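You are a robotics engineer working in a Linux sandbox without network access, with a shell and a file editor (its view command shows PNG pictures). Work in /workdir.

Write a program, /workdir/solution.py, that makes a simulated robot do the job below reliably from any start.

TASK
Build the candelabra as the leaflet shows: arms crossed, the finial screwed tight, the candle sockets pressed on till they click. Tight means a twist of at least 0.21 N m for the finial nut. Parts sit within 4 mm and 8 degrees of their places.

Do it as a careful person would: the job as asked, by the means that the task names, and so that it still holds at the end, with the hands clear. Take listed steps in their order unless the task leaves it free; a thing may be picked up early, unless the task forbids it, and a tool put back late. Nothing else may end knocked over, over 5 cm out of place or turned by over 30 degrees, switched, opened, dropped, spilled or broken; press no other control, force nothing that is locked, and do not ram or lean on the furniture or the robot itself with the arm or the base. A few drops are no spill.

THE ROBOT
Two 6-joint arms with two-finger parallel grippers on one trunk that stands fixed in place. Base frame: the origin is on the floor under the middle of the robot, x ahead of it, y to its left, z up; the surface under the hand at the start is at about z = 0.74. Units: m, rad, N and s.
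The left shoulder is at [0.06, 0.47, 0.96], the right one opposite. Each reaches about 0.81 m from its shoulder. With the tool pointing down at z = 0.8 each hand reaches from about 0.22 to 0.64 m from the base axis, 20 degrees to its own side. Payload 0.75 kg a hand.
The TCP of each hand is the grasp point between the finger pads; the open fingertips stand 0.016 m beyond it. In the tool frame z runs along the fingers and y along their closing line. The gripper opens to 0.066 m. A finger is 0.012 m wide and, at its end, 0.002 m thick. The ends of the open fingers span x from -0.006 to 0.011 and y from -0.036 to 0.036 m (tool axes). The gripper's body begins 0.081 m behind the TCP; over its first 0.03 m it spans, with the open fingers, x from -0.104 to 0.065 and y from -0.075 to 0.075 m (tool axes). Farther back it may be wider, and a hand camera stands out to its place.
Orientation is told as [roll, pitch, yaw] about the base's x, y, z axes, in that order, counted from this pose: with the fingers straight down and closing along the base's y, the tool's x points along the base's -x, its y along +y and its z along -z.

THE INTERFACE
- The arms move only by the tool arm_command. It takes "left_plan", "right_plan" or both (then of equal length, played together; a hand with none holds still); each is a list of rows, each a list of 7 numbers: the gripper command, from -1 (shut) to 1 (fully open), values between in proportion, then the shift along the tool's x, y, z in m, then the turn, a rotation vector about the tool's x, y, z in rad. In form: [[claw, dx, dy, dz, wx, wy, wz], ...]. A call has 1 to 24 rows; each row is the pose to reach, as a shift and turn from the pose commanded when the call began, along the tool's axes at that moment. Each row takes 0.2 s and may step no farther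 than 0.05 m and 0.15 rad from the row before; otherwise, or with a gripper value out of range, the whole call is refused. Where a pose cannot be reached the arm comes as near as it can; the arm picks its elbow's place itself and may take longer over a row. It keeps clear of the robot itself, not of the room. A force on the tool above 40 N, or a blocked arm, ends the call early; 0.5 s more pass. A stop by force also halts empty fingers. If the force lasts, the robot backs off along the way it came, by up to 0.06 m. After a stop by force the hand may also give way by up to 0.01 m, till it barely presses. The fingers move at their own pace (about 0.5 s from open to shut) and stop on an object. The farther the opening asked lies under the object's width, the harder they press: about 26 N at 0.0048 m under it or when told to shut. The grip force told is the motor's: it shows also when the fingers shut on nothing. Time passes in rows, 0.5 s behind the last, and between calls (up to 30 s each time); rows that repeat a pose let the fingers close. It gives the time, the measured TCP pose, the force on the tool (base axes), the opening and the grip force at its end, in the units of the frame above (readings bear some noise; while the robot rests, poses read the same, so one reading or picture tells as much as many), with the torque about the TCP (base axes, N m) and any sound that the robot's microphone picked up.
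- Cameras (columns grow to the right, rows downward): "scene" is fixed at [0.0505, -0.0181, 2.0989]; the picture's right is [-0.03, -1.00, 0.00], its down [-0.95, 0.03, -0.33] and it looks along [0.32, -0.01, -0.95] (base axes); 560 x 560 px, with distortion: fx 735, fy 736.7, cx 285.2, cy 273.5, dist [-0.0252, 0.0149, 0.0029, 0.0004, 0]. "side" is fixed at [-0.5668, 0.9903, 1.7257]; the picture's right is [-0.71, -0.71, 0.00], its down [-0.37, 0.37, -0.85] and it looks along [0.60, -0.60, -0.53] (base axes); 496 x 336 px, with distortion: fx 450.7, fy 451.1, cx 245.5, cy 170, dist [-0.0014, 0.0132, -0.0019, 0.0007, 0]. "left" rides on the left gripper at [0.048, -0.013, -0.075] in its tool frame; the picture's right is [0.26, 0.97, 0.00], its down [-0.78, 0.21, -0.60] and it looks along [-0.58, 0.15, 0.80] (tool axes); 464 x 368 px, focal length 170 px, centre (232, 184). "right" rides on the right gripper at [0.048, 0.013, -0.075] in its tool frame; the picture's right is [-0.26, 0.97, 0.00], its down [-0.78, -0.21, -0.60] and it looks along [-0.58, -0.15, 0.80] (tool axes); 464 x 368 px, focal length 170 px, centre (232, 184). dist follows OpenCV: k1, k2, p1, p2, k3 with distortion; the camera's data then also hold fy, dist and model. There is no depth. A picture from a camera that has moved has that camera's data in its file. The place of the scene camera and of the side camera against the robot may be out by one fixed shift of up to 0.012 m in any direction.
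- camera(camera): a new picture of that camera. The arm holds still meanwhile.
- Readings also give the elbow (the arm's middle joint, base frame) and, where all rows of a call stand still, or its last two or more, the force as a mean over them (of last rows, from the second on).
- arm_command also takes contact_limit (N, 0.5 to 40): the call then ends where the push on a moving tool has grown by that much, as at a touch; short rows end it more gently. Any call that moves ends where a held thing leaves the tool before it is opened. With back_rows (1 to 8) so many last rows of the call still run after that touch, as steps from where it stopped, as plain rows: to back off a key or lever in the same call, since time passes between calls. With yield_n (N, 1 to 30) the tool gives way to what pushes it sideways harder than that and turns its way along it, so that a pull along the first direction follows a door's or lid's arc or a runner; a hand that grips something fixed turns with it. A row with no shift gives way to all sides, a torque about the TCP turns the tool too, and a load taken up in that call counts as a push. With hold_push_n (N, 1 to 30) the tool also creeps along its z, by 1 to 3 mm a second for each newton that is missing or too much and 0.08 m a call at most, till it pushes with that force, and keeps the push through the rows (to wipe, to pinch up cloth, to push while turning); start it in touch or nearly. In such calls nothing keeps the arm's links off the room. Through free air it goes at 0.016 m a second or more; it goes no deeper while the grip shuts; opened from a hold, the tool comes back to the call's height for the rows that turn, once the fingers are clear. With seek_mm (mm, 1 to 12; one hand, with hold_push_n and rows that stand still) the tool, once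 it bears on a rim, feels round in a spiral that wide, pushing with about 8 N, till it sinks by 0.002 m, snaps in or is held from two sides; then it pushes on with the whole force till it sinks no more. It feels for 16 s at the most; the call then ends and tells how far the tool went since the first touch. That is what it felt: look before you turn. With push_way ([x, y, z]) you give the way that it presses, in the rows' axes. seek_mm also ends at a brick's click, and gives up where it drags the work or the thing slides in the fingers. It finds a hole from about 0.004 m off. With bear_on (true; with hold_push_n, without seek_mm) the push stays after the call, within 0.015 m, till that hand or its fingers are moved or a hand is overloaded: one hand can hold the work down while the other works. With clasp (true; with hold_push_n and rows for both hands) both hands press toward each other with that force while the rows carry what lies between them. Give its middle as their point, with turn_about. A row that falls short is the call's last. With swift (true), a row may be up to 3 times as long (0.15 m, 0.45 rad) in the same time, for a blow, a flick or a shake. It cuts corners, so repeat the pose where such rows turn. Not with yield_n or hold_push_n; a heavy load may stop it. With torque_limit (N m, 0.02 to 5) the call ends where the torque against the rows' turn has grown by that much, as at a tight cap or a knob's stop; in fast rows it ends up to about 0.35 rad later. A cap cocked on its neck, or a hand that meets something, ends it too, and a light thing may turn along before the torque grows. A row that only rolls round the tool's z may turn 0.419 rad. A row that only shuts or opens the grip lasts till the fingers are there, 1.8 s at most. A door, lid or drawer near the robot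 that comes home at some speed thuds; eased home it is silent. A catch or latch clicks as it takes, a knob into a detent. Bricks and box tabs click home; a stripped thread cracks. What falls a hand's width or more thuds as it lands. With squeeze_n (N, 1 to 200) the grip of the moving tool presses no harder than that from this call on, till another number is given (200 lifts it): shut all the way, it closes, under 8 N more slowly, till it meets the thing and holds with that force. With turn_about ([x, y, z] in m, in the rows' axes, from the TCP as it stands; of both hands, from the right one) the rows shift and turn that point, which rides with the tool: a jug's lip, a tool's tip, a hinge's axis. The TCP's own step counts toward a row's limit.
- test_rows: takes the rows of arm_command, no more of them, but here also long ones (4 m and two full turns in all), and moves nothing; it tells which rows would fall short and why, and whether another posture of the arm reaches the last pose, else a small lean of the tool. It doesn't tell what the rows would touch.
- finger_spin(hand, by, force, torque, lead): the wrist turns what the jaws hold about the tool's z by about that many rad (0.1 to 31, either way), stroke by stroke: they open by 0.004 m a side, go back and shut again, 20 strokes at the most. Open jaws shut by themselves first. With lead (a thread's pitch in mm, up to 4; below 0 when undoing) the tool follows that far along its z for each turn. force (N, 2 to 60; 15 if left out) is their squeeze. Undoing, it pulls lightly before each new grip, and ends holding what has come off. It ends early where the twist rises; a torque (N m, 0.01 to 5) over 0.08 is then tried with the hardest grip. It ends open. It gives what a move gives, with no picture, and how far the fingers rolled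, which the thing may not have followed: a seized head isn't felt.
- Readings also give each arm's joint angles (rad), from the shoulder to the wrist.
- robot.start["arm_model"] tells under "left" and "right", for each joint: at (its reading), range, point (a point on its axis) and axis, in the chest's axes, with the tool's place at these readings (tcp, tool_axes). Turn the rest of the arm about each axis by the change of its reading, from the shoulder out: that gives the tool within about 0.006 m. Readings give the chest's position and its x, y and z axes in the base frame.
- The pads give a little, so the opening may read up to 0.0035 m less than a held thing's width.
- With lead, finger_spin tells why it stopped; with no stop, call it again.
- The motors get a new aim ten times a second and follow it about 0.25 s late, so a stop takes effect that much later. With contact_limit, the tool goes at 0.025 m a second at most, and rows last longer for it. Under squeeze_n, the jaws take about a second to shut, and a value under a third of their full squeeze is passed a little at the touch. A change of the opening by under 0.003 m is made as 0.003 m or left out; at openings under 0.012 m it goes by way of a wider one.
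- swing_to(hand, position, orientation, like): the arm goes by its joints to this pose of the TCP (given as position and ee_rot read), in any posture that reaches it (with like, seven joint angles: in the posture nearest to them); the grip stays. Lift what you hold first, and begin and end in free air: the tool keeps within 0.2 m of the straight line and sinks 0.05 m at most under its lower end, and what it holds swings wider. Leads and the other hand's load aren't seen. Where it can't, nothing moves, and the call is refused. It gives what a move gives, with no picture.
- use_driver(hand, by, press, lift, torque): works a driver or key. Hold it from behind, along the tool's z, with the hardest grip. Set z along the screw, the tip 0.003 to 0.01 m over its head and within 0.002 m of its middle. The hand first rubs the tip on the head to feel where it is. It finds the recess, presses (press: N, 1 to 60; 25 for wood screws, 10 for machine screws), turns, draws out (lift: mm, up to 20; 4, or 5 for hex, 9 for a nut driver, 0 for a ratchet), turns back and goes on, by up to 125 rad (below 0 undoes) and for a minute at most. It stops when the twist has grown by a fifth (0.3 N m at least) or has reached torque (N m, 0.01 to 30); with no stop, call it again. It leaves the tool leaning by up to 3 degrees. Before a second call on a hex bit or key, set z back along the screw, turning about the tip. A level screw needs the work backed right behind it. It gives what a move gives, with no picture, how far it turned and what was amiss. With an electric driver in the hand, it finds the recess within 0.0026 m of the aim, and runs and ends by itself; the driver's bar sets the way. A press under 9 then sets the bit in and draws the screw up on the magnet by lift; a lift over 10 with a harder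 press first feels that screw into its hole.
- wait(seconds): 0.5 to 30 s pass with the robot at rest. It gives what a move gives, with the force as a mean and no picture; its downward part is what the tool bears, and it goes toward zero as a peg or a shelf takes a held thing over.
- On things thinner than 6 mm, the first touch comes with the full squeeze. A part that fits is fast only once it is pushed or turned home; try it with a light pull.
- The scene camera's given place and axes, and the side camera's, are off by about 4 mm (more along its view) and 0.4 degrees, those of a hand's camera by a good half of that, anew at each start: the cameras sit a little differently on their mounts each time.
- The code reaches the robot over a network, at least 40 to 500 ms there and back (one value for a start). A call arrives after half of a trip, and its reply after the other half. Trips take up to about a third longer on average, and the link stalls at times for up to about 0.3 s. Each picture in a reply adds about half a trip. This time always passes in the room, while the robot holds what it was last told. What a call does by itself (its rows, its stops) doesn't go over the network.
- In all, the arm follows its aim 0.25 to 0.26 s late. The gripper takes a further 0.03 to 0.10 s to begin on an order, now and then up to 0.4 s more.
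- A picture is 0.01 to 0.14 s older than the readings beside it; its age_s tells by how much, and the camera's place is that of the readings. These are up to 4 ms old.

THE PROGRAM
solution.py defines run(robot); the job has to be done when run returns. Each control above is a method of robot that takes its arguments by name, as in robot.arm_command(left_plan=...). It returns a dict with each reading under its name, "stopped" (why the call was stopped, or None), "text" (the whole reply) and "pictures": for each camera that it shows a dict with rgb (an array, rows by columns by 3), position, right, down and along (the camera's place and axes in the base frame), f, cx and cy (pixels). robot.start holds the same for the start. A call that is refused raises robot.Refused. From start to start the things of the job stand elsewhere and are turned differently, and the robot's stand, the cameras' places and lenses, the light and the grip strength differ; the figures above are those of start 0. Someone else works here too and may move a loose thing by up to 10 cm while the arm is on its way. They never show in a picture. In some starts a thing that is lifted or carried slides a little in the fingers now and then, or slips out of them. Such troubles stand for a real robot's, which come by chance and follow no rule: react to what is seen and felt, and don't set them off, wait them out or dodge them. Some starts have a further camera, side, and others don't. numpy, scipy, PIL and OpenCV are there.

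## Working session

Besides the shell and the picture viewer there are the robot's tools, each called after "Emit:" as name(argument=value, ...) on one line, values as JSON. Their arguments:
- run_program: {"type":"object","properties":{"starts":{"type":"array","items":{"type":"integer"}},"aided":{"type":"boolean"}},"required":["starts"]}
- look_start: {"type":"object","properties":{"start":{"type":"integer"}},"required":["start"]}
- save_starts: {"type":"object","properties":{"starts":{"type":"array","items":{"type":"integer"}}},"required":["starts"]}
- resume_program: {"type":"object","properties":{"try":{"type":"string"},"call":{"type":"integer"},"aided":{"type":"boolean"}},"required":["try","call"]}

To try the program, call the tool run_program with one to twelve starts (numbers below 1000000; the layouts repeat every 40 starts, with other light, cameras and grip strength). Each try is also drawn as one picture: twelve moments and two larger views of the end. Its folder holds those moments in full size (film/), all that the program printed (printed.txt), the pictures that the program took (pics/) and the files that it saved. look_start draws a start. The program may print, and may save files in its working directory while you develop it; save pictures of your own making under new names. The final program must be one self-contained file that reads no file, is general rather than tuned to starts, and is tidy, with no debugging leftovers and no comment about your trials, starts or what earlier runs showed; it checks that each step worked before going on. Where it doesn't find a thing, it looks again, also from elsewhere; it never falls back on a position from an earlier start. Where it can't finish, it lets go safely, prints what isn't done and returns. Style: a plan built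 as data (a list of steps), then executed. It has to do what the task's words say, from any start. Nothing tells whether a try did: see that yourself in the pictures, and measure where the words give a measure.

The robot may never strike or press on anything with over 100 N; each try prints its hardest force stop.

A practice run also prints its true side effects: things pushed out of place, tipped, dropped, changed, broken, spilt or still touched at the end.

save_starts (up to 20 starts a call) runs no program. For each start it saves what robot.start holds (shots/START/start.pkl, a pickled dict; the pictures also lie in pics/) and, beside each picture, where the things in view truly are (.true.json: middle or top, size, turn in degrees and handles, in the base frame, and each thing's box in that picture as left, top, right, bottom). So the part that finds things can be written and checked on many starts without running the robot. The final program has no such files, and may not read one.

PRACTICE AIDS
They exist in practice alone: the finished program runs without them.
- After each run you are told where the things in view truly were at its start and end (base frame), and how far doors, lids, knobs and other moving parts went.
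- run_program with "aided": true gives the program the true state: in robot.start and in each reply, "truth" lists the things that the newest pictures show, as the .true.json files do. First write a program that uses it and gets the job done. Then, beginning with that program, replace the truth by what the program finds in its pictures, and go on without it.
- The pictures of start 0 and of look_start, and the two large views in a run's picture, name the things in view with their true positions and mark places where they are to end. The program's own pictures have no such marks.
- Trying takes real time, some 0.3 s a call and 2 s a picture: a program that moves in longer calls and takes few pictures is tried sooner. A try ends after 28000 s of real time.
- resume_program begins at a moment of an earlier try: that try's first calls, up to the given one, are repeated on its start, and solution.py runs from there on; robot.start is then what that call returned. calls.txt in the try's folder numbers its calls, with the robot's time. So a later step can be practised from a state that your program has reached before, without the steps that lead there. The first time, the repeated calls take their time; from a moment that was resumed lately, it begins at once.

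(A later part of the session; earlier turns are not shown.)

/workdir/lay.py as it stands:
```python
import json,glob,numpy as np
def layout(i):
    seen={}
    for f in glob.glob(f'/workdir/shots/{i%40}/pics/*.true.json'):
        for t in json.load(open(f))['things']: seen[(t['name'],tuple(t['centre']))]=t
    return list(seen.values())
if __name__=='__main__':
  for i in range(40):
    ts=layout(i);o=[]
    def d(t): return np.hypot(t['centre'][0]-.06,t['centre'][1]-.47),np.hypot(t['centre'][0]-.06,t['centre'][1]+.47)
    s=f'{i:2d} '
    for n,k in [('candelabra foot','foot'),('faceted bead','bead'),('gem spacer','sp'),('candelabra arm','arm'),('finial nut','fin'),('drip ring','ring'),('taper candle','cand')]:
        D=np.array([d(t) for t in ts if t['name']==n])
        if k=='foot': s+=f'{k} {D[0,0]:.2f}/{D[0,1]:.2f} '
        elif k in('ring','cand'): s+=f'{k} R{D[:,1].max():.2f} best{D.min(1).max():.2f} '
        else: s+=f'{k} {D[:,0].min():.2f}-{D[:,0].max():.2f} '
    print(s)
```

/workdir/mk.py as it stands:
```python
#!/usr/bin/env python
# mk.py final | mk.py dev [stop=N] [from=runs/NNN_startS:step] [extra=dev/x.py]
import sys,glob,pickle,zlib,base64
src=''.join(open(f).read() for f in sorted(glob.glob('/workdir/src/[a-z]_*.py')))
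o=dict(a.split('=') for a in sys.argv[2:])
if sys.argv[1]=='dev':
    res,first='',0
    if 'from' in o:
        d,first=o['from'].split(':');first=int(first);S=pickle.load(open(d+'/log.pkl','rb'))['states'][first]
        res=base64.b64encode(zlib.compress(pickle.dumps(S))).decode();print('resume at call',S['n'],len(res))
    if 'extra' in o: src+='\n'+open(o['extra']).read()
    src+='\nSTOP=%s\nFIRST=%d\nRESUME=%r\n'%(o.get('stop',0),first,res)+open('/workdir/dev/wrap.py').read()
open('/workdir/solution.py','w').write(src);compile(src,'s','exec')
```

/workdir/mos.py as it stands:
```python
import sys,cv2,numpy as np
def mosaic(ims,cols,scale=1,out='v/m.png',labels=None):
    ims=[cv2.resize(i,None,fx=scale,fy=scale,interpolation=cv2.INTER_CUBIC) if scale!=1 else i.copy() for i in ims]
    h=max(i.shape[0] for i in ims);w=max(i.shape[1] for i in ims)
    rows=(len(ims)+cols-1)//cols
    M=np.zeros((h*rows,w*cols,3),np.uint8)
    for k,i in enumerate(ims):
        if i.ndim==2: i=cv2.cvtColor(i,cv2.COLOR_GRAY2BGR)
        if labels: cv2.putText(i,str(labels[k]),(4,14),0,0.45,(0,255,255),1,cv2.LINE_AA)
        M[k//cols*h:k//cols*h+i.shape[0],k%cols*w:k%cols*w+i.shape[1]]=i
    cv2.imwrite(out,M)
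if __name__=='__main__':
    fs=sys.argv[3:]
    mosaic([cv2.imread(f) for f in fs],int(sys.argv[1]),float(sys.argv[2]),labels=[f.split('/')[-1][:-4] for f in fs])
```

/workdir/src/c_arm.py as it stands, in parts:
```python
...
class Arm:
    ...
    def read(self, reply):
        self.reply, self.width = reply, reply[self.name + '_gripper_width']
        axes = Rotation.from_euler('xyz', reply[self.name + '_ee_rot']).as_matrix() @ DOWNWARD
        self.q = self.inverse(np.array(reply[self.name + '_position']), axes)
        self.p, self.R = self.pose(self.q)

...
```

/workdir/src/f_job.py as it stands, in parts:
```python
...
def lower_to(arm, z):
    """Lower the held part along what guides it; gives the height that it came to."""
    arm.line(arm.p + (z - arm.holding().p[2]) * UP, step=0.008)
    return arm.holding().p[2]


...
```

```bash
cd /workdir && cat src/f_job.py; cat runs/040_start0/printed_full.txt | tail -60
```

```text
# ---------------------------------------------------------------- the steps of the job

STACKED = {'purple bead': 0.028, 'pink bead': 0.028, 'spacer': 0.013, 'arm': 0.014}
ROD_SIDE, PITCH = 0.0078, 0.00088
STROKE = 2.7  # how far the wrist rolls to either side
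TIGHT = 0.38  # the wrist's reading for a tight finial; it includes the wrist's own friction

# The height above a pin's flange at which a part comes to rest, and that at which it has to find its way in.
CROWN = {'ring': (0, PIN_TOP - FLANGE), 'socket': (0.0055, PIN_TOP - FLANGE), 'candle': (0.022, 0.039)}

# Where to tap, one after the other, along and across the hand's heading (in steps of the search).
TAPS = np.array([(0, 0), (1, 0), (-1, 0), (0, 0.8), (0, -0.8), (2, 0), (-2, 0), (1.1, 0.9), (-1.1, -0.9), (1.1, -0.9),
                 (-1.1, 0.9), (3, 0), (-3, 0), (0, 1.7), (0, -1.7), (2.2, 1), (-2.2, -1), (2.2, -1), (-2.2, 1)])


def lane(start, end):
    """Cylinders over the way that the foot slides."""
    return np.array([(x, y, 0.07, TABLE, TABLE + 0.02) for x, y, _ in np.linspace(start, end, 12)])


def in_the_way(part, columns, margin):
    return any(gaps(np.array([(x, y, TABLE)]), columns)[0] < radius + margin for x, y, radius, _, _ in cylinders(part))


def choose_station(bench):
    """A place for the foot that both hands reach well and that few parts must be cleared from."""
    def cost(place):
        crown = np.array([(*place[:2], 0.13, TABLE, TABLE + 0.2)])
        total = sum(40 * max(apart(place, arm.shoulder) - 0.545, 0) + 200 * max(apart(place, arm.shoulder) - 0.565, 0)
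                    for arm in bench.arms) + 300 * max(0.066 - bench.lookup(bench.ground, place), 0)
        for part in bench.loose:
            weight = {'rack': 50, 'candle': 50, 'arm': 2}.get(part.kind, 1)
            total += weight * (in_the_way(part, lane(bench.foot.p, place), 0.012) or
                               part.kind in ('ring', 'socket', 'candle') and in_the_way(part, crown, 0.005))
        return total + 3 * apart(place, bench.foot.p)

    return min(np.array(list(itertools.product(np.arange(0.29, 0.41, 0.01), np.arange(-0.04, 0.041, 0.01), [TABLE]))),
               key=cost)


def clear_station(bench):
    """Move away whatever lies in the foot's way or could not be picked up beside the finished candelabra."""
    bench.station = place = choose_station(bench)
    crown = np.array([(*place[:2], 0.115, TABLE, TABLE + 0.2)])
    bench.reserved = np.vstack([crown, lane(bench.foot.p, place)])
    for _ in range(12):
        late = np.vstack([crown, cylinders(*bench.lying('rack'), *bench.lying('candle'))])
        early = np.vstack([cylinders(*(part.moved(place) for part in bench.built)), late[1:]])
        blockers = [part for part in bench.loose if part.kind not in ('rack', 'candle') and (
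            in_the_way(part, bench.reserved[1:], 0.01) or apart(part.p, place) < 0.25 and
            bench.plan(part, [], 0, late if part.kind in ('ring', 'socket', 'finial') else early).cost > 2.5)]
        if not blockers:
            return
        carry(bench, set_aside(bench, min(blockers, key=lambda p: bench.plan(p, [], 0, bench.columns(p)).cost)))
    raise Failed('the place for the foot does not get clear')


def rod_pose(foot, held, heading):
    return tool_pose(foot.moved(foot.p, rz(heading)), held)


def pinch_rod(arm, foot, held, heading):
    """Close the fingers on the rod from this heading; gives the direction and the width that they measure."""
    arm.grip(0.034)
    arm.line(*rod_pose(foot, held, heading), 0.015)
    arm.settle(*rod_pose(foot, held, heading), 0.002)
    close_on(arm, foot)
    return bearing(arm.R[:, 1]), arm.width


def rod_yaw(*pinches):
    """The yaw of the square rod that these pinches imply."""
    directions, widths = np.transpose(pinches)
    yaws = np.radians(np.arange(90))
    angles = directions - yaws[:, None]
    misfit = ROD_SIDE * (abs(np.cos(angles)) + abs(np.sin(angles))) - widths
    return yaws[np.argmin(misfit.var(axis=1) + 0.3 * misfit.mean(axis=1) ** 2)]


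def drag(arm, goal, R):
    """Pull something heavy along: the command runs ahead by as much as the joints gave way on the first half."""
    path = arm.straight(goal, R, 0.008)
    half = max(len(path) // 2, min(len(path), 5))
    arm.follow(path[:half])
    lag = arm.q - arm.aim
    if apart(arm.p, goal) > 0.012:
        arm.send(list(np.linspace(arm.aim, path[-1] - lag, len(path) - half + 5)[1:]))
    arm.send(list(np.linspace(arm.aim, arm.q - arm.lag.mean(axis=0), 3)[1:]))


def slide_foot(bench):
    """Slide the foot by its rod to the station, and turn it on the way so that the arms will point to the corners."""
    clear_station(bench)
    (foot, rod), options = bench.built, []
    for arm, (_, held), heading in itertools.product(bench.arms, holds(foot), HEADINGS):
        def cost(place, twist):
            pose = rod_pose(foot.moved(place), held, heading + twist)
            return bench.best_pose(arm, [pose], 0.04, bench.columns(*bench.built), 0.12)[0]

        if cost(foot.p, 0) < np.inf:
            for step in (-0.45, 0.45):
                twists = [twist for twist in np.arange(-0.8, 0.81, 0.2)
                          if max(cost(bench.station, twist), cost(bench.station, twist + step)) < 4]
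                total = max(cost(foot.p, 0), cost(foot.p, step), cost((foot.p + bench.station) / 2, 0),
                            cost(bench.station, 0), cost(bench.station, step)) - 0.1 * len(twists)
                options.append((total, arm, held, heading, step, twists))
    total, arm, held, heading, step, twists = min(options, key=lambda option: option[0], default=[np.inf] * 6)
    if total == np.inf:
        raise Failed('no hand can slide the foot')
    p, R = rod_pose(foot, held, heading + step)
    arm.opening = 0.05
    bench.travel(arm, arm.joints(p + 0.125 * (UP - level(heading + step)), R, 0.1))
    locate(bench, arm, arm.look())
    arm.line(rod_pose(foot, held, heading + step)[0] + 0.04 * (UP - level(heading + step)), R)
    yaw = rod_yaw(pinch_rod(arm, foot, held, heading + step), pinch_rod(arm, foot, held, heading))
    most = 5 * apart(foot.p, bench.station)
    heading += np.clip(min(twists + [0], key=lambda twist: abs(wrap(yaw + twist - np.pi / 4, np.pi / 2))), -most, most)
    drag(arm, *rod_pose(foot.moved(bench.station), held, heading))
    foot.p = rod.p = np.r_[(arm.p + arm.R @ held.p)[:2], TABLE]
    foot.R = rod.R = rz(rod_yaw((bearing(arm.R[:, 1]), arm.width), pinch_rod(arm, foot, held, heading + step)))
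    arm.grip(0.04)
    arm.line(arm.p + 0.125 * (UP - level(heading + step)))
    locate(bench, arm, arm.look())
    if apart(foot.p, bench.station) > 0.025 or max(apart(foot.p, arm.shoulder) for arm in bench.arms) > 0.578:
        raise Failed('the foot did not come to its station')
    bench.reserved = np.array([(*foot.p[:2], 0.115, TABLE, TABLE + 0.2)])


def locate(bench, arm, view, near=()):
    """Correct the candelabra's place by a hand's picture: as a whole, then the parts `near` by themselves."""
    hiding = [arm.holding()] if arm.held else []
    fit(bench.built, [view], shifts(0.007, 0.007), hiding)
    if bench.placed('arm'):
        fit(bench.built, [view], [turning(UP, 0.08)], hiding)
    if fit(bench.built, [view], shifts(0.001, 0.001, 0.0015), hiding) < 0.35:
        raise Failed('the candelabra is not where it was')
    hiding += [part for part in bench.others(*near) if part.kind != 'arm']
    if near and fit(near, [view], shifts(0.002, 0.002), hiding) < 0.35:
        raise Failed(f'the {near[0].kind} is not to be seen')


def offer(bench, arm, yaw, mouth, near, depth, step):
    """Bring the held part over the point that `mouth` gives, and tap about there until it sinks in by `depth`."""
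    def pose():
        return tool_pose(arm.held.moved(mouth(), rz(yaw)), arm.held)

    p, R = pose()
    ahead = np.cross(R[:, 1], UP)
    bench.travel(arm, arm.joints(p + 0.04 * UP + 0.02 * ahead * (R[2, 2] < -0.95), R, 0.1))
    for taps in (TAPS[:3], TAPS[:7], TAPS):
        view = arm.look()
        gauge(arm, view)
        locate(bench, arm, view, near)
        p, R = pose()
        for along, across in taps * step:
            arm.poise(p + along * ahead + across * R[:, 1], R, arm.held.p, 0.009, 0.0004)
            if arm.sink(arm.held.p, mouth()[2] - depth - 0.003) < mouth()[2] - depth:
                return
            arm.follow([arm.lowered(arm.q, arm.held.p, mouth()[2] + 0.014)])
        arm.line(p + 0.04 * UP + 0.02 * ahead * (R[2, 2] < -0.95), R)
    raise Failed(f'the {arm.held.kind} does not go on')


def lower_to(arm, z):
    """Lower the held part along what guides it; gives the height that it came to."""
    arm.line(arm.p + (z - arm.holding().p[2]) * UP, step=0.008)
    return arm.holding().p[2]


def inspect(bench, arm, part, near=()):
    """Count a part as built, and check from above that it sits where it belongs."""
    view = arm.look()
    bench.built.append(part)
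    locate(bench, arm, view, [*near, part] if near else ())
    for bar in bench.placed('arm') if not near else ():
        fit([bar], [view], [turning(UP, 0.06)], bench.others(bar))
    seen = part.moved(part.p)
    support = fit([seen], [view], shifts(0.001, 0.001, 0.001), bench.others(part))
    if support < 0.4 or np.linalg.norm(seen.p - part.p) > 0.0035:
        bench.built.remove(part)
        raise Failed(f'the {part.kind} does not sit in its place')


def stack_top(bench):
    return bench.foot.at(0, COLLAR + sum(STACKED.get(part.kind, 0) for part in bench.built))


def thread(bench, kind):
    """Put a bead or the spacer on the rod, as far down as the hand has room."""
    def release():
        return bench.foot.at(0, max(stack_top(bench)[2] - bench.foot.p[2], ROD_TOP - 0.08))

    arm, goal = take(bench, kind, likenesses(Part(kind, release() + 0.01 * UP)), ROD_TOP + TABLE + 0.03 - release()[2])
    offer(bench, arm, goal.yaw, lambda: bench.foot.at(0, ROD_TOP), (), 0.005, 0.003)
    lower_to(arm, release()[2] + 0.001)
    let_go(arm, ROD_TOP + TABLE + 0.025 - arm.p[2])
    inspect(bench, arm, Part(kind, stack_top(bench)))


def thread_arm(bench):
    """Put an arm on the square of the rod; the second goes across the first."""
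    first = bench.placed('arm')
    yaws = first[0].yaw + np.array([-0.5, 0.5]) * np.pi if first else bench.foot.yaw + np.arange(4) * np.pi / 2
    seat = stack_top(bench) + 0.01 * UP
    arm, goal = take(bench, 'arm', [Part('arm', seat, rz(yaw)) for yaw in yaws], ROD_TOP + TABLE + 0.04 - seat[2])
    offer(bench, arm, goal.yaw, lambda: bench.foot.at(0, ROD_TOP), (), 0.005, 0.002)
    through = bench.foot.p[2] + SQUARE_TOP - 0.0055
    arm.sink(arm.held.p, through - 0.003)
    start = arm.aim
    for swing in (0.08, -0.08, 0.16, -0.16, 0.26, -0.26):
        if arm.holding().p[2] < through:
            break
        twist = arm.inverse(arm.p, rz(swing) @ arm.R) - arm.inverse(arm.p, arm.R)
        arm.send(list(np.linspace(arm.aim, start + twist, 7)[1:]))
    if arm.holding().p[2] > through:
        raise Failed('the arm does not go on the square')
    lower_to(arm, stack_top(bench)[2])
    part = let_go(arm, ROD_TOP + TABLE + 0.04 - arm.p[2])
    inspect(bench, arm, Part('arm', stack_top(bench), rz(part.yaw)))


def roll(arm, angle, pace, **options):
    arm.send(list(np.linspace(arm.aim, arm.aim + ROLL_JOINT * angle, int(abs(angle) / pace) + 2)[1:]), **options)


def bear(arm, angle):
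    """Lean on what is held, or ease off, by turning the shoulder's command."""
    arm.send(list(np.linspace(arm.aim, arm.aim + SHOULDER_JOINT * angle, int(abs(angle) / 0.008) + 2)[1:]))


def start_finial(bench):
    """Set the finial on the rod's tip and give it a first turn; a light pull tells whether the thread has caught."""
    arm, goal = take(bench, 'finial', likenesses(Part('finial', bench.foot.at(0, ROD_TOP))), 0.04)
    yaw = goal.yaw + arm.inverse(*tool_pose(goal, arm.held))[5] + 2.3
    for _ in range(4):
        offer(bench, arm, yaw, lambda: bench.foot.at(0, ROD_TOP), (), 0.0015, 0.0015)
        roll(arm, STROKE - arm.aim[5], 0.24)
        height = arm.p[2]
        bear(arm, -0.05)
        if arm.p[2] < height + 0.003:
            bear(arm, 0.025)
            arm.held = None
            bench.built.append(Part('finial', bench.foot.at(0, ROD_TOP - 0.005)))
            return arm.grip(0.046)
        arm.line(arm.p + 0.03 * UP)
    raise Failed('the finial does not catch the thread')


def grip_finial(bench, arm, angle):
    """Take the finial on the rod, with the wrist's axis on the rod's and at this angle, and lean on it."""
    finial, = bench.placed('finial')
    arm.grip(0.046)
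    roll(arm, angle - arm.aim[5], 0.39)
    locate(bench, arm, arm.look())
    p, R = finial.at(0, 0.03), attitude(bearing(arm.R[:, 1]) - np.pi / 2)
    arm.poise(p, R, np.zeros(3), 0.004, 0.0005)
    arm.sink(np.zeros(3), p[2])
    close_on(arm, finial)
    bear(arm, 0.02)


def screw_finial(bench):
    """Run the finial down, stroke by stroke, and tighten it by the flats. Leaning on it keeps the foot still."""
    finial, = bench.placed('finial')
    arm = min(bench.arms, key=lambda arm: apart(arm.p, finial.p))
    for _ in range(12):
        grip_finial(bench, arm, -STROKE)
        roll(arm, 2 * STROKE, 0.24, torque_limit=0.12)
        finial.p[2] = max(finial.p[2] - PITCH * (arm.q[5] + STROKE) / (2 * np.pi), stack_top(bench)[2])
        seated = arm.reply['stopped']
        arm.send([arm.q - arm.lag.mean(axis=0)])
        if seated and finial.p[2] < stack_top(bench)[2] + 2 * PITCH:
            break
    else:
        raise Failed('the finial does not run down')
    grip_finial(bench, arm, -1.0)
    widths = [arm.width]
    for _ in range(2):
        bear(arm, -0.02)
        grip_finial(bench, arm, -1.0 + len(widths) * np.pi / 12)
        widths.append(arm.width)
    if np.argmin(widths) < 2:
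        bear(arm, -0.02)
        grip_finial(bench, arm, -1.0 + np.argmin(widths) * np.pi / 12)
    twists = [0]
    while np.mean(twists[-2:]) < TIGHT:
        if len(twists) > 25:
            raise Failed('the finial does not get tight')
        roll(arm, 0.04, 0.02)
        twists.append(arm.reply[arm.name + '_wrist_torque'][2])
    print(f'The finial is tightened to {np.mean(twists[-2:]):.2f} N m.')
    arm.send([arm.q - arm.lag.mean(axis=0)])
    arm.grip(0.046)
    arm.line(arm.p + LOOK * UP)
    bench.built.remove(finial)
    inspect(bench, arm, Part('finial', stack_top(bench)))
    bench.built += [Part('pin', part.at(x, FLANGE)) for part in bench.placed('arm') for x in (-PIN, PIN)]


def pile(bench, pin):
    """A pin and what sits on it."""
    return [part for part in bench.built if apart(part.p, pin.p) < 0.02]


def crown(bench, kind):
    """Put a ring, socket or candle on the next pin that lacks one, beginning far from the candles' rack."""
    rest, mouth = CROWN[kind]
    pin = max((pin for pin in bench.placed('pin') if all(part.kind != kind for part in pile(bench, pin))),
              key=lambda pin: apart(pin.p, bench.arms[1].shoulder))
    arm, goal = take(bench, kind, likenesses(Part(kind, pin.at(0, rest + 0.004))), mouth - rest + 0.035)
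    offer(bench, arm, goal.yaw, lambda: pin.at(0, mouth), pile(bench, pin), 0.004, 0.0015)
    if lower_to(arm, pin.p[2] + rest - 0.002) > pin.p[2] + rest + 0.0035:
        raise Failed(f'the {kind} sticks on the way down')
    let_go(arm, LOOK)
    inspect(bench, arm, Part(kind, pin.at(0, rest)), pile(bench, pin))


def press_socket(bench):
    """Press the last socket down with the shut fingers in its cup until it clicks."""
    socket, tip = bench.placed('socket')[-1], np.array([0.002, 0, 0.016])
    axes = [attitude(heading, lean) for lean in (0, 0.1, 0.2, 0.3, 0.4) for heading in HEADINGS]
    poses = [(socket.at(0, 0.028) - R @ tip, R) for R in axes]
    (_, index), arm = min(((bench.best_pose(arm, poses, 0, bench.columns(socket), 0.04), arm) for arm in bench.arms),
                          key=lambda option: option[0][0])
    if index is None:
        raise Failed('no hand can press the socket')
    p, R = poses[index]
    arm.opening = 0
    bench.travel(arm, arm.joints(p + 0.04 * UP, R))
    locate(bench, arm, arm.look(), pile(bench, socket))
    arm.poise(socket.at(0, 0.035) - R @ tip, R, tip, 0.008, 0.0007)
    arm.sink(tip, socket.p[2] + 0.023)
    p, lag = arm.p, arm.q - arm.aim
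    for depth in np.arange(0.003, 0.04, 0.003):
        arm.send([arm.joints(p - depth * UP, R, 0.1) - lag] * 2)
        clicked = arm.heard('snap', 'click')
        if clicked or arm.reply[arm.name + '_ft_force'][2] > 33:
            break
    arm.line(p + LOOK * UP, R, 0.012)
    if not clicked:
        raise Failed('the socket does not click')
    socket.p[2] -= 0.0015
[257 0s] == step 8 start the finial on its thread real 1
[257 0s]   pick finial [0.3175 0.3428] left cost 1.29 lean 0.67 -> [0.36 0.31 0.74]
[259 431s]    fit 0 confirm finial sup 0.81 d [ 1.  -0.4  0. ] [-0.  -0.   0.3]
[269 441s]    fit 1 gauge finial sup 0.83 d [-0.2 -0.2  1.3] [ 0.1 -0.1  0. ]
[269 441s]   held [17.5 -0.3 19.3] w 0.0276 gf 26.2
[271 447s]    fit 2 gauge finial sup 0.76 d [-0.2  0.2  0.2] [-0.2  0.2 -0. ]
[281 457s]    fit 3 confirm finial sup 0.70 d [-0.8  0.4  0. ] [0. 0. 0.]
[281 457s]   pick finial [0.3599 0.3085] left cost 0.26 lean 0.00 -> [ 0.3234 -0.0037  0.9085]
[284 465s]    fit 4 confirm finial sup 0.56 d [2.4 1.2 0. ] [0. 0. 0.]
[291 473s]    fit 5 gauge finial sup 0.61 d [ 0.4  0.5 -0.8] [ 0.1 -0.1  0. ]
[291 473s]   held [-1.3  0.2 30.9] w 0.0283 gf 25.8
[293 476s]    fit 6 gauge finial sup 0.82 d [-0.   0.4 -0.5] [-0.3  0.1 -0. ]
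[300 489s]    sink from [ 0.3231 -0.0044  0.9093] to [ 0.323  -0.0029  0.9058] want 0.9046 F [-2.2, 5.8, -1.7]
[304 500s] == step 9 screw the finial tight real 30
[312 513s]    sink from [ 0.3238 -0.0037  0.9353] to [ 0.323  -0.0023  0.9298] want 0.9347 F [-1.8, 3.0, 0.1]
[323 533s]    sink from [ 0.3229 -0.0041  0.9333] to [ 0.3229 -0.0039  0.9332] want 0.9342 F [-1.0, 1.1, -0.1]
[334 553s]    sink from [ 0.3237 -0.0036  0.9318] to [ 0.324  -0.004   0.9314] want 0.9334 F [-1.3, 1.4, 0.6]
[346 575s]    sink from [ 0.3236 -0.0048  0.932 ] to [ 0.324  -0.0054  0.9318] want 0.9324 F [-0.8, 1.2, -0.1]
[359 599s]    sink from [ 0.3233 -0.005   0.9307] to [ 0.3234 -0.0051  0.9304] want 0.9315 F [0.9, -2.5, 0.4]
[372 624s]    sink from [ 0.3241 -0.005   0.9295] to [ 0.3232 -0.004   0.9277] want 0.9306 F [-1.9, 4.7, -1.4]
[383 645s]    sink from [ 0.3239 -0.0051  0.9309] to [ 0.3245 -0.0062  0.9308] want 0.9302 F [-0.5, 0.5, 0.1]
[386 649s]   ! arm_command ['stopped in row 3 (left hand): the torque grew by the amount asked; the commanded pose is now the measured one']
[397 666s]    sink from [ 0.3231 -0.0037  0.9375] to [ 0.3233 -0.0047  0.9374] want 0.9291 F [0.5, -1.8, 1.0]
[411 687s]    sink from [ 0.3242 -0.005   0.9391] to [ 0.3247 -0.0056  0.9366] want 0.9288 F [-0.6, 1.7, 0.9]
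[421 700s]    sink from [ 0.3236 -0.0046  0.9395] to [ 0.3233 -0.0038  0.9354] want 0.9289 F [-1.3, 2.3, -0.1]
[432 715s]    sink from [ 0.3243 -0.0052  0.9408] to [ 0.3248 -0.0053  0.9384] want 0.9285 F [-0.1, 0.8, 0.8]
[450 737s]    fit 46 inspect arm sup 0.82 d [0. 0. 0.] [0.  0.  0.5]
[450 737s]    fit 47 inspect arm sup 0.74 d [0. 0. 0.] [ 0.   0.  -0.3]
[450 737s]    fit 48 inspect finial sup 0.87 d [ 0.6 -0.2 -0.2] [0. 0. 0.]
[450 737s] == step 10 put on drip ring 1 real 143
[450 737s]   pick ring [ 0.3388 -0.1604] right cost 0.39 lean 0.45 -> [0.4061 0.0418 0.9194]
[456 755s]    fit 49 confirm ring sup 0.91 d [-0.9  3.3  0. ] [0. 0. 0.]
[467 767s]    fit 50 gauge ring sup 0.87 d [0.7 0.2 0.9] [0.6 0.7 0. ]
[467 767s]   held [ 5.  -0.5 20.9] w 0.0508 gf 26.3
[469 772s]    fit 51 gauge ring sup 0.81 d [-0.3 -0.5  0.1] [-0.2  0.2 -0. ]
[469 772s]    fit 55 locate pin sup 0.91 d [0.1 0.1 0. ] [0. 0. 0.]
[479 791s]    sink from [0.4092 0.0424 0.9379] to [0.4084 0.0419 0.9225] want 0.9244 F [-0.5, 0.2, 1.8]
[480 793s] FAILED Failed('the ring sticks on the way down')
```

```bash
cd /workdir && python show.py 040 calls 466 480; cat show.py | head -60
```

```text
466 r follow [ 0.3475 -0.1527  0.8136] hd -219.8 lag [-1 31  8  5 -6 -4] F [1.8, -0.6, -1.7] M [0.05, -0.02, -0.07] w 0.0508 26.3
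468 r follow [0.4034 0.0394 0.9918] hd 50.5 lag [-3  8 16  4 -2 -5] F [-2.8, -4.6, -2.2] M [0.08, -0.01, 0.01] w 0.0508 26.0
470 r follow [0.4066 0.0385 0.9576] hd 50.3 lag [ 0 40  2  7  4 -6] F [4.5, 5.2, 0.1] M [-0.04, 0.01, -0.01] w 0.0508 25.4
471 r poise [0.4065 0.0387 0.958 ] hd 50.1 lag [-3 10  8  4  4  1] F [-1.7, -3.7, -1.1] M [0.09, -0.03, 0.01] w 0.0508 25.9
472 r poise [0.4055 0.0388 0.9579] hd 50.3 lag [-3  9 10  1  5 -3] F [-1.8, -2.9, -1.5] M [0.05, -0.05, 0.02] w 0.0508 26.0
473 r poise [0.406  0.0403 0.9597] hd 50.3 lag [-2 10  5  2  5 -2] F [-1.9, -2.7, -0.9] M [0.07, -0.06, -0.03] w 0.0508 25.7
474 r poise [0.4052 0.0397 0.9585] hd 50.3 lag [-3 13  1  6 10 -3] F [-1.5, -2.5, -0.9] M [0.02, -0.08, 0.01] w 0.0508 25.4
475 r poise [0.4053 0.0391 0.958 ] hd 50.4 lag [-3 13  2  5  8 -5] F [-0.4, 0.0, -0.1] M [-0.08, -0.02, 0.0] w 0.0508 25.9
476 r poise [0.4051 0.0391 0.9582] hd 50.3 lag [-3 13  1  5 12 -3] F [-1.7, -2.1, -0.7] M [0.03, -0.1, 0.03] w 0.0508 26.0
477 r poise [0.4056 0.039  0.958 ] hd 50.3 lag [-3 12  2  3  8 -3] F [-1.7, -3.2, -0.6] M [0.01, -0.02, 0.02] w 0.0508 25.5
478 r poise [0.4062 0.0398 0.9588] hd 50.3 lag [-3 14 -3  2 10 -3] F [-1.0, -1.3, -0.8] M [0.12, -0.04, 0.02] w 0.0508 25.6
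479 r sink [0.4057 0.0397 0.9434] hd 50.3 lag [-3  5  2  3  7 -2] F [-0.5, 0.2, 1.8] M [-0.1, 0.06, 0.02] w 0.0508 25.4
480 r follow [0.4063 0.0406 0.9401] hd 50.4 lag [-2 -3 -3  3  3 -4] F [-1.6, -2.1, 9.5] M [0.02, 0.05, 0.0] w 0.0508 25.5
# show.py RUN calls a b | fits i j k ... | views i j k
exec(open('/workdir/off.py').read())
def load(run):
    d=glob.glob(f'/workdir/runs/{run}*')[0] if '/' not in run else run
    return pickle.load(open(d+'/log.pkl','rb'))
ARMS={n:Arm(Fake(0),n) for n in('left','right')}
def mkview(D,i):
    v=D['views'][i]
    if v['h']=='scene':
        return None
    w=View(dict(f=v['f'],cx=232.,cy=184.,position=v['c'],right=v['R'][:,0],down=v['R'][:,1],along=v['R'][:,2],rgb=v['rgb']))
    a=ARMS[v['h']];a.error=v['error'];p,R=a.pose(v['q']);w.p,w.tR=p,R;w.eye=a;w.q=v['q']
    w.hide_fingers([p+finger_points(v['width'],side,(0.016,-0.06))@R.T for side in(-1,1)]);return w
def fitpic(D,i,size=110,scale=3,which='after',dots=True):
    f=D['fits'][i];v=mkview(D,f['view']);parts=[Part(*p) for p in f[which]];others=[Part(*p) for p in f['others']]
    pts=edges(parts,v,others)[0];u=v.project(pts) if len(pts) else v.project(parts[0].p)[None]
    im=cv2.resize(np.uint8(255*np.clip(D['views'][f['view']]['rgb'][...,::-1]/255,0,1)**.7),None,fx=scale,fy=scale,interpolation=cv2.INTER_CUBIC)
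    if dots:
      for a in u: cv2.circle(im,tuple(np.int32(((a+.5)*scale-.5)*8)),5,(0,0,255),-1,cv2.LINE_AA,3)
    c=(u.min(0)+u.max(0))/2;lo=np.clip(c-size/2,0,[464-size,368-size]).astype(int)*scale
    return im[lo[1]:lo[1]+size*scale,lo[0]:lo[0]+size*scale]
if __name__=='__main__':
    D=load(sys.argv[1]);a=sys.argv[3:]
    if sys.argv[2]=='calls':
        err={v['h']:v['error'] for v in D['views']}
        for c in D['calls']:
            if int(a[0])<=c['n']<=int(a[1]):
                A=ARMS[c['h']];A.error=err.get(c['h'],A.error);p,R=A.pose(c['q'])
                print(c['n'],c['h'][0],c['by'][:6],p,'hd %.1f'%np.degrees(bearing(R[:,1])-np.pi/2),'lag',((c['q']-c['aim'])*1e3).round().astype(int),'F',c['F'],'M',c['M'],'w',c['w'],c['gf'])
    if sys.argv[2].startswith('fits'):
        size=int(sys.argv[2][4:] or 110);sc=max(1,390//size)
        mosaic([fitpic(D,int(i),size,sc) for i in a],min(len(a),1600//(size*sc)),labels=a)
    if sys.argv[2]=='views':
        mosaic([np.uint8(255*(D['views'][int(i)]['rgb'][...,::-1]/255)**.8) for i in a],3,labels=a)
```

```bash
cd /workdir && python - <<'E'
import re
s=open('src/f_job.py').read()
s=s.replace("""    if lower_to(arm, pin.p[2] + rest - 0.002) > pin.p[2] + rest + 0.0035:""","""    if lower_to(arm, pin.p[2] + rest) > pin.p[2] + rest + 0.006:""")
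open('src/f_job.py','w').write(s)
E
./mk.py dev from=runs/040_start0:10
```

```text
resume at call 450 316252
```

Emit:
resume_program(try="runs/040_start0", call=450, aided=true)

```text
start 0: the program ran to its end; ended at 966 s after 179 calls; force stops 0; side effects: none; picture: runs/041_start0/film.png
truly, at the start (base frame, m): candelabra foot middle [0.476, -0.028, 0.824], turned 102.0 degrees; faceted bead middle [0.638, 0.089, 0.754], turned 77.0 degrees; gem spacer middle [0.512, 0.29, 0.746], turned 156.0 degrees; faceted bead middle [0.577, 0.242, 0.754], turned 170.0 degrees; candelabra arm middle [0.465, 0.136, 0.763], turned 2.0 degrees; faceted bead middle [0.325, 0.05, 0.754], turned 138.0 degrees; candelabra arm middle [0.401, 0.219, 0.763], turned 10.0 degrees; drip ring middle [0.337, -0.157, 0.747], turned -95.0 degrees; taper candle middle [0.538, -0.201, 0.8], turned -102.0 degrees; drip ring middle [0.609, -0.083, 0.747], turned -5.0 degrees; taper candle middle [0.527, -0.252, 0.8], turned -102.0 degrees; drip ring middle [0.317, -0.032, 0.747], turned 162.0 degrees; taper candle middle [0.516, -0.303, 0.8], turned -102.0 degrees; drip ring middle [0.61, 0.0, 0.747], turned 157.0 degrees; taper candle middle [0.505, -0.353, 0.8], turned -102.0 degrees; finial nut middle [0.331, 0.359, 0.755], turned -145.0 degrees
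truly, at the end (base frame, m): candelabra foot middle [0.321, -0.002, 0.824], turned 122.0 degrees; faceted bead middle [0.321, -0.001, 0.871], turned -24.0 degrees; gem spacer middle [0.321, -0.001, 0.808], turned 82.0 degrees; faceted bead middle [0.32, -0.001, 0.829], turned 91.0 degrees; candelabra arm middle [0.321, -0.002, 0.866], turned -59.0 degrees; faceted bead middle [0.321, -0.002, 0.788], turned 67.0 degrees; candelabra arm middle [0.321, -0.002, 0.908], turned -150.0 degrees; drip ring middle [0.404, 0.046, 0.924], turned 176.0 degrees; taper candle middle [0.538, -0.201, 0.8], turned -102.0 degrees; drip ring middle [0.369, -0.084, 0.882], turned 145.0 degrees; taper candle middle [0.527, -0.252, 0.8], turned -102.0 degrees; drip ring middle [0.272, 0.08, 0.882], turned -55.0 degrees; taper candle middle [0.516, -0.303, 0.8], turned -102.0 degrees; drip ring middle [0.61, 0.0, 0.747], turned 157.0 degrees; taper candle middle [0.505, -0.353, 0.8], turned -102.0 degrees; finial nut middle [0.321, -0.002, 0.921], turned 28.0 degrees
[629 966s] FAILED Failed('the ring cannot be brought to its place')
[526 857s] == step 13 put on drip ring 4 real 46
end real 87
```

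```bash
cd /workdir && cat runs/041_start0/printed_full.txt | cut -c1-150
```

```text
[453 0s] == step 10 put on drip ring 1 real 1
[453 0s]   pick ring [ 0.3388 -0.1604] right cost 0.39 lean 0.45 -> [0.4061 0.0418 0.9194]
[459 756s]    fit 0 confirm ring sup 0.87 d [-1.   3.1  0. ] [0. 0. 0.]
[470 767s]    fit 1 gauge ring sup 0.84 d [0.6 0.3 0.8] [0.4 0.5 0. ]
[470 767s]   held [ 4.3 -0.6 20.6] w 0.0508 gf 26.2
[472 772s]    fit 2 gauge ring sup 0.73 d [-0.1 -0.4  0.1] [-0.2  0.2 -0. ]
[472 772s]    fit 6 locate pin sup 0.70 d [-0.  0.  0.] [0. 0. 0.]
[481 790s]    sink from [0.409  0.0414 0.9361] to [0.408  0.0405 0.9204] want 0.9245 F [-2.2, -3.8, -0.7]
[485 793s]    fit 10 locate pin sup 0.88 d [-0. -0.  0.] [0. 0. 0.]
[485 793s]    fit 11 inspect ring sup 0.95 d [-0.2 -0.2  0.4] [0. 0. 0.]
[485 793s] == step 11 put on drip ring 2 real 20
[485 793s]   pick ring [ 0.4335 -0.17  ] right cost 0.30 lean 0.30 -> [0.2783 0.0774 0.8794]
[487 797s]    fit 12 confirm ring sup 0.98 d [-0.3  0.9  0. ] [0. 0. 0.]
[493 804s]    fit 13 gauge ring sup 0.96 d [0.7 0.2 0.8] [0.2 0.  0. ]
[493 804s]   held [ 4.  -0.6 18.8] w 0.0495 gf 26.2
[495 808s]    fit 14 gauge ring sup 0.92 d [-0.1 -0.2  0. ] [-0.1  0.1 -0. ]
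[495 808s]    fit 18 locate pin sup 0.81 d [ 0.9 -0.1  0. ] [0. 0. 0.]
[500 817s]    sink from [0.278  0.0783 0.8948] to [0.2767 0.077  0.8863] want 0.8843 F [-0.4, -1.5, 0.9]
[504 821s]    fit 22 locate pin sup 0.68 d [ 0.4 -0.1  0. ] [0. 0. 0.]
[504 821s]    fit 23 inspect ring sup 0.92 d [-0.5 -0.3  1.5] [0. 0. 0.]
[504 821s] == step 12 put on drip ring 3 real 31
[504 821s]   pick ring [ 0.6116 -0.0869] right cost 1.21 lean 0.60 -> [ 0.3707 -0.087   0.8794]
[506 826s]    fit 24 confirm ring sup 0.94 d [3.  0.2 0. ] [0. 0. 0.]
[514 835s]    fit 25 gauge ring sup 0.87 d [-0.7 -0.8 -0.1] [-0.   0.2 -0. ]
[514 835s]   held [ 7.6 -0.7 18.5] w 0.0495 gf 26.1
[517 843s]    fit 26 gauge ring sup 0.97 d [0.3 0.  0.1] [ 0.1  0.3 -0. ]
[517 843s]    fit 30 locate pin sup 0.67 d [ 0.5 -0.1  0. ] [0. 0. 0.]
[522 852s]    sink from [ 0.3719 -0.085   0.8973] to [ 0.3714 -0.0862  0.8839] want 0.8846 F [-0.3, 0.3, 0.6]
[526 857s]    fit 34 locate pin sup 0.89 d [0.1 0.  0. ] [0. 0. 0.]
[526 857s]    fit 35 inspect ring sup 0.97 d [ 0.5 -0.3  0.7] [0. 0. 0.]
[526 857s] == step 13 put on drip ring 4 real 46
[526 857s]   pick socket [ 0.3045 -0.2375] right cost 0.06 lean 0.15 -> [ 0.315 -0.23   0.74 ]
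[529 867s]    fit 36 confirm socket sup 0.85 d [2.  2.7 0. ] [0. 0. 0.]
[539 878s]    fit 37 gauge socket sup 0.95 d [-0.1 -0.3  0.4] [-0.4 -0.  -0. ]
[539 878s]   held [ 4.9 -0.1 30.5] w 0.0262 gf 26.1
[541 879s]    fit 38 gauge socket sup 0.95 d [-0.  -0.   0.1] [-0.2  0.  -0. ]
[547 886s]    fit 39 confirm socket sup 0.88 d [-0.6 -0.9  0. ] [0. 0. 0.]
[547 886s]   pick socket [ 0.3148 -0.2316] right cost 0.06 lean 0.15 -> [ 0.315 -0.23   0.74 ]
[549 888s]    fit 40 confirm socket sup 0.93 d [0.3 0.1 0. ] [0. 0. 0.]
[559 898s]    fit 41 gauge socket sup 0.96 d [-0.1  0.9 -0.1] [-0.3 -0.  -0. ]
[559 898s]   held [ 4.8 -0.  30.5] w 0.0265 gf 26.1
[561 899s]    fit 42 gauge socket sup 0.96 d [-0.  0.  0.] [-0. -0. -0.]
[569 907s]    fit 43 confirm socket sup 0.89 d [-0.7 -0.4  0. ] [0. 0. 0.]
[569 907s]   pick socket [ 0.3145 -0.2306] right cost 0.06 lean 0.15 -> [ 0.315 -0.23   0.74 ]
[571 909s]    fit 44 confirm socket sup 0.82 d [ 0.2 -0.2  0. ] [0. 0. 0.]
[579 917s]    fit 45 gauge socket sup 0.96 d [-0.1  0.1  0.1] [-0.2  0.  -0. ]
[579 917s]   held [ 5.  -0.  31.2] w 0.0262 gf 25.5
[581 919s]    fit 46 gauge socket sup 0.96 d [ 0.  -0.   0.1] [-0.1 -0.  -0. ]
[590 928s]    fit 47 confirm socket sup 0.86 d [-0.5 -0.3  0. ] [0. 0. 0.]
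[590 928s]   pick socket [ 0.3148 -0.2314] right cost 0.06 lean 0.15 -> [ 0.315 -0.23   0.74 ]
[592 929s]    fit 48 confirm socket sup 0.81 d [-0.2 -0.3  0. ] [0. 0. 0.]
[598 936s]    fit 49 gauge socket sup 0.95 d [-0.1  0.6  0.2] [-0.4  0.  -0. ]
[598 936s]   held [ 3.2 -0.2 32.5] w 0.0262 gf 26.2
[600 937s]    fit 50 gauge socket sup 1.00 d [-0.   0.   0.1] [-0.2  0.  -0. ]
[607 945s]    fit 51 confirm socket sup 0.85 d [-0.2 -0.9  0. ] [0. 0. 0.]
[607 945s]   pick socket [ 0.3159 -0.2311] right cost 0.06 lean 0.15 -> [ 0.315 -0.23   0.74 ]
[609 946s]    fit 52 confirm socket sup 0.85 d [-0.   0.2  0. ] [0. 0. 0.]
[618 956s]    fit 53 gauge socket sup 1.00 d [-0.2  0.5  0.1] [-0.4  0.  -0. ]
[618 956s]   held [ 1.7 -0.3 33.5] w 0.0262 gf 25.6
[620 957s]    fit 54 gauge socket sup 1.00 d [-0.1 -0.   0. ] [-0.1 -0.  -0. ]
[629 966s]    fit 55 confirm socket sup 0.81 d [-0.4 -0.4  0. ] [0. 0. 0.]
[629 966s] FAILED Failed('the ring cannot be brought to its place')
```

View /workdir/runs/041_start0/film.png

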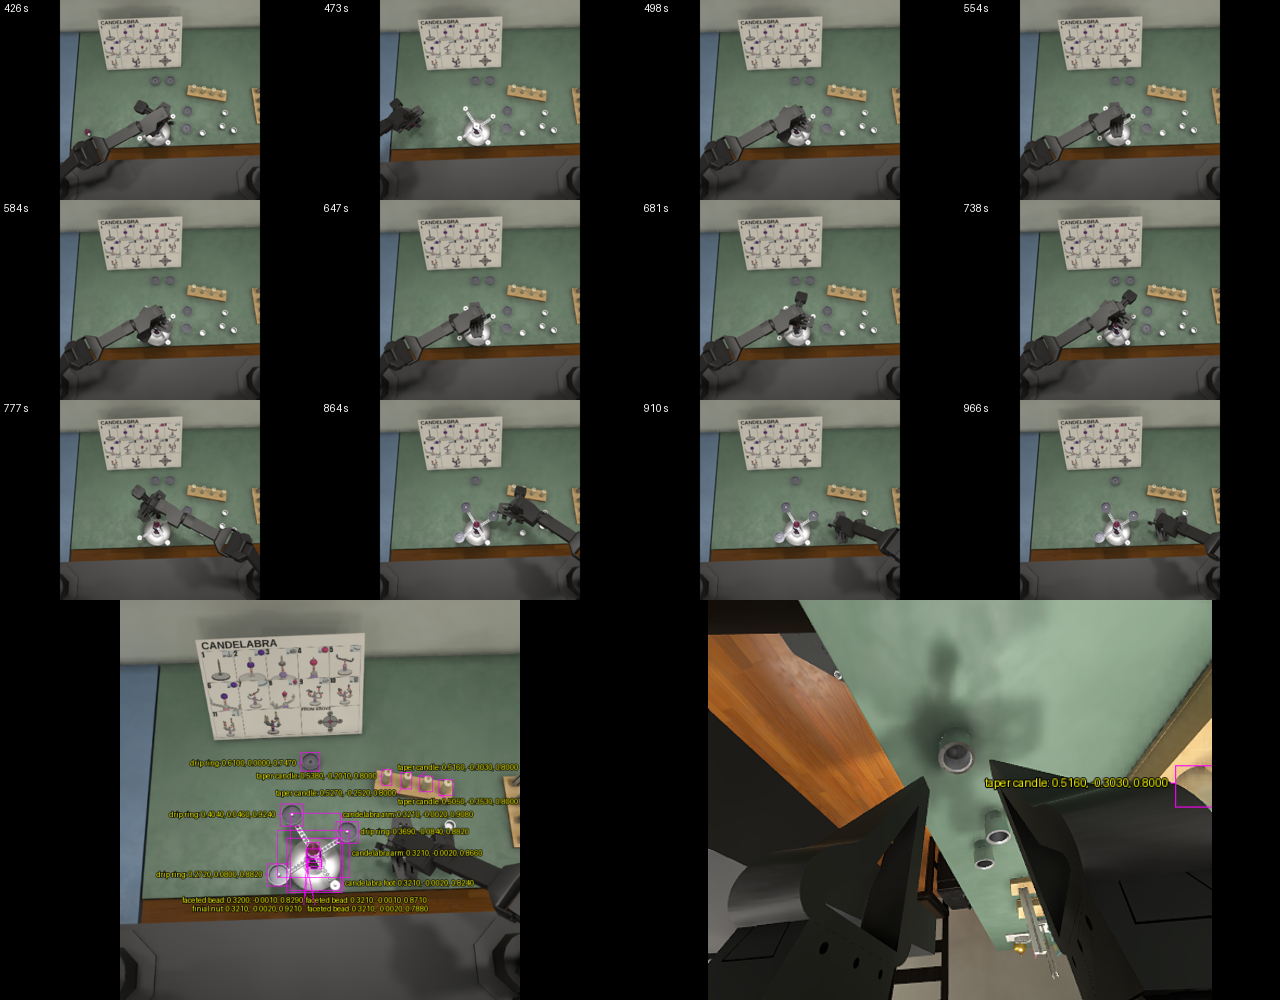

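```bash
cd /workdir && cat off.py t_plan.py
```

```text
# offline helpers
import pickle,sys,time,glob
exec(''.join(open(f).read() for f in sorted(glob.glob('/workdir/src/[a-z]_*.py'))))
from mos import mosaic
from lay import layout
np.set_printoptions(precision=4,suppress=True,linewidth=200)
ALL=['foot','rack','arm','arm','purple bead','purple bead','pink bead','finial','spacer']+['ring']*4+['socket']*4
class Fake:
    Refused=RuntimeError
    def __init__(s,n): s.start=pickle.load(open(f'/workdir/shots/{n%40}/start.pkl','rb'))
def old_view(arm,v):
    w=View(dict(f=v['f'],cx=232.,cy=184.,position=v['c'],right=v['R'][:,0],down=v['R'][:,1],along=v['R'][:,2],rgb=v['rgb']))
    w.eye,w.q=arm,v.get('q2',v['q']);w.c,w.R=arm.camera(w.q);p,R=arm.pose(w.q)
    w.hide_fingers([p+finger_points(v['width'],side,(0.016,-0.06))@R.T for side in(-1,1)])
    return w
def draw(view,parts,scale=2,label=True,gamma=1):
    im=cv2.resize(np.uint8(255*np.clip(view.rgb[...,::-1]*(.6+.4*view.free[...,None])/255,0,1)**gamma),None,fx=scale,fy=scale,interpolation=cv2.INTER_CUBIC)
    for p in parts:
        u=view.project(p.outline(view)[0])
        for a in u:
            if abs(a).max()<2000: cv2.circle(im,tuple(np.int32(((a+.5)*scale-.5)*8)),4,(0,0,255),-1,cv2.LINE_AA,3)
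        a=view.project(p.p)*scale
        if label and abs(a).max()<3000: cv2.putText(im,'%s %.2f'%(p.kind[:3],getattr(p,'score',0)),(int(a[0])+10,int(a[1])-12),0,.4,(0,255,255),1,cv2.LINE_AA)
    return im
exec(open('t_cal.py').read().split("if __name__")[0])
for n in (0,5,11,39):
    A,O,sc,vs,parts,S,e=cal(n,False)
    b=Bench(Fake(n));b.arms=list(A.values());b.overhead=O;b.views=vs;b.chart=Map(vs,*AREA)
    b.built=[p for p in parts if p.kind=='foot'];found=[p for p in parts if p.kind!='foot'];b.loose=found+b.find_candles(sc,found);b.map_clutter(sc)
    t=time.time();st=choose_station(b);print(n,'foot',b.foot.p,'station',st,time.time()-t)
    def carry(bench,move):
        print('  carry',move.part.kind,move.part.p[:2],move.arm and move.arm.name,'%.2f'%move.cost,move.goal and move.goal.p,'%.1f'%(time.time()-t))
        bench.loose.remove(move.part);bench.loose.append(move.goal)
    clear_station(b)
    pickle.dump((b.clutter,b.ground),open(f'v/maps{n}.pkl','wb'))
    class Stop(Exception): pass
    def trav(arm,q,**k):
        L=sys._getframe(1).f_locals;print('  slide',arm.name,'%.2f'%L['total'],L['heading'],L['step'],np.round(L['twists'],1),L['held'].R[2,2],time.time()-t);raise Stop
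    b.travel=trav
    try: slide_foot(b)
    except Stop: pass
```

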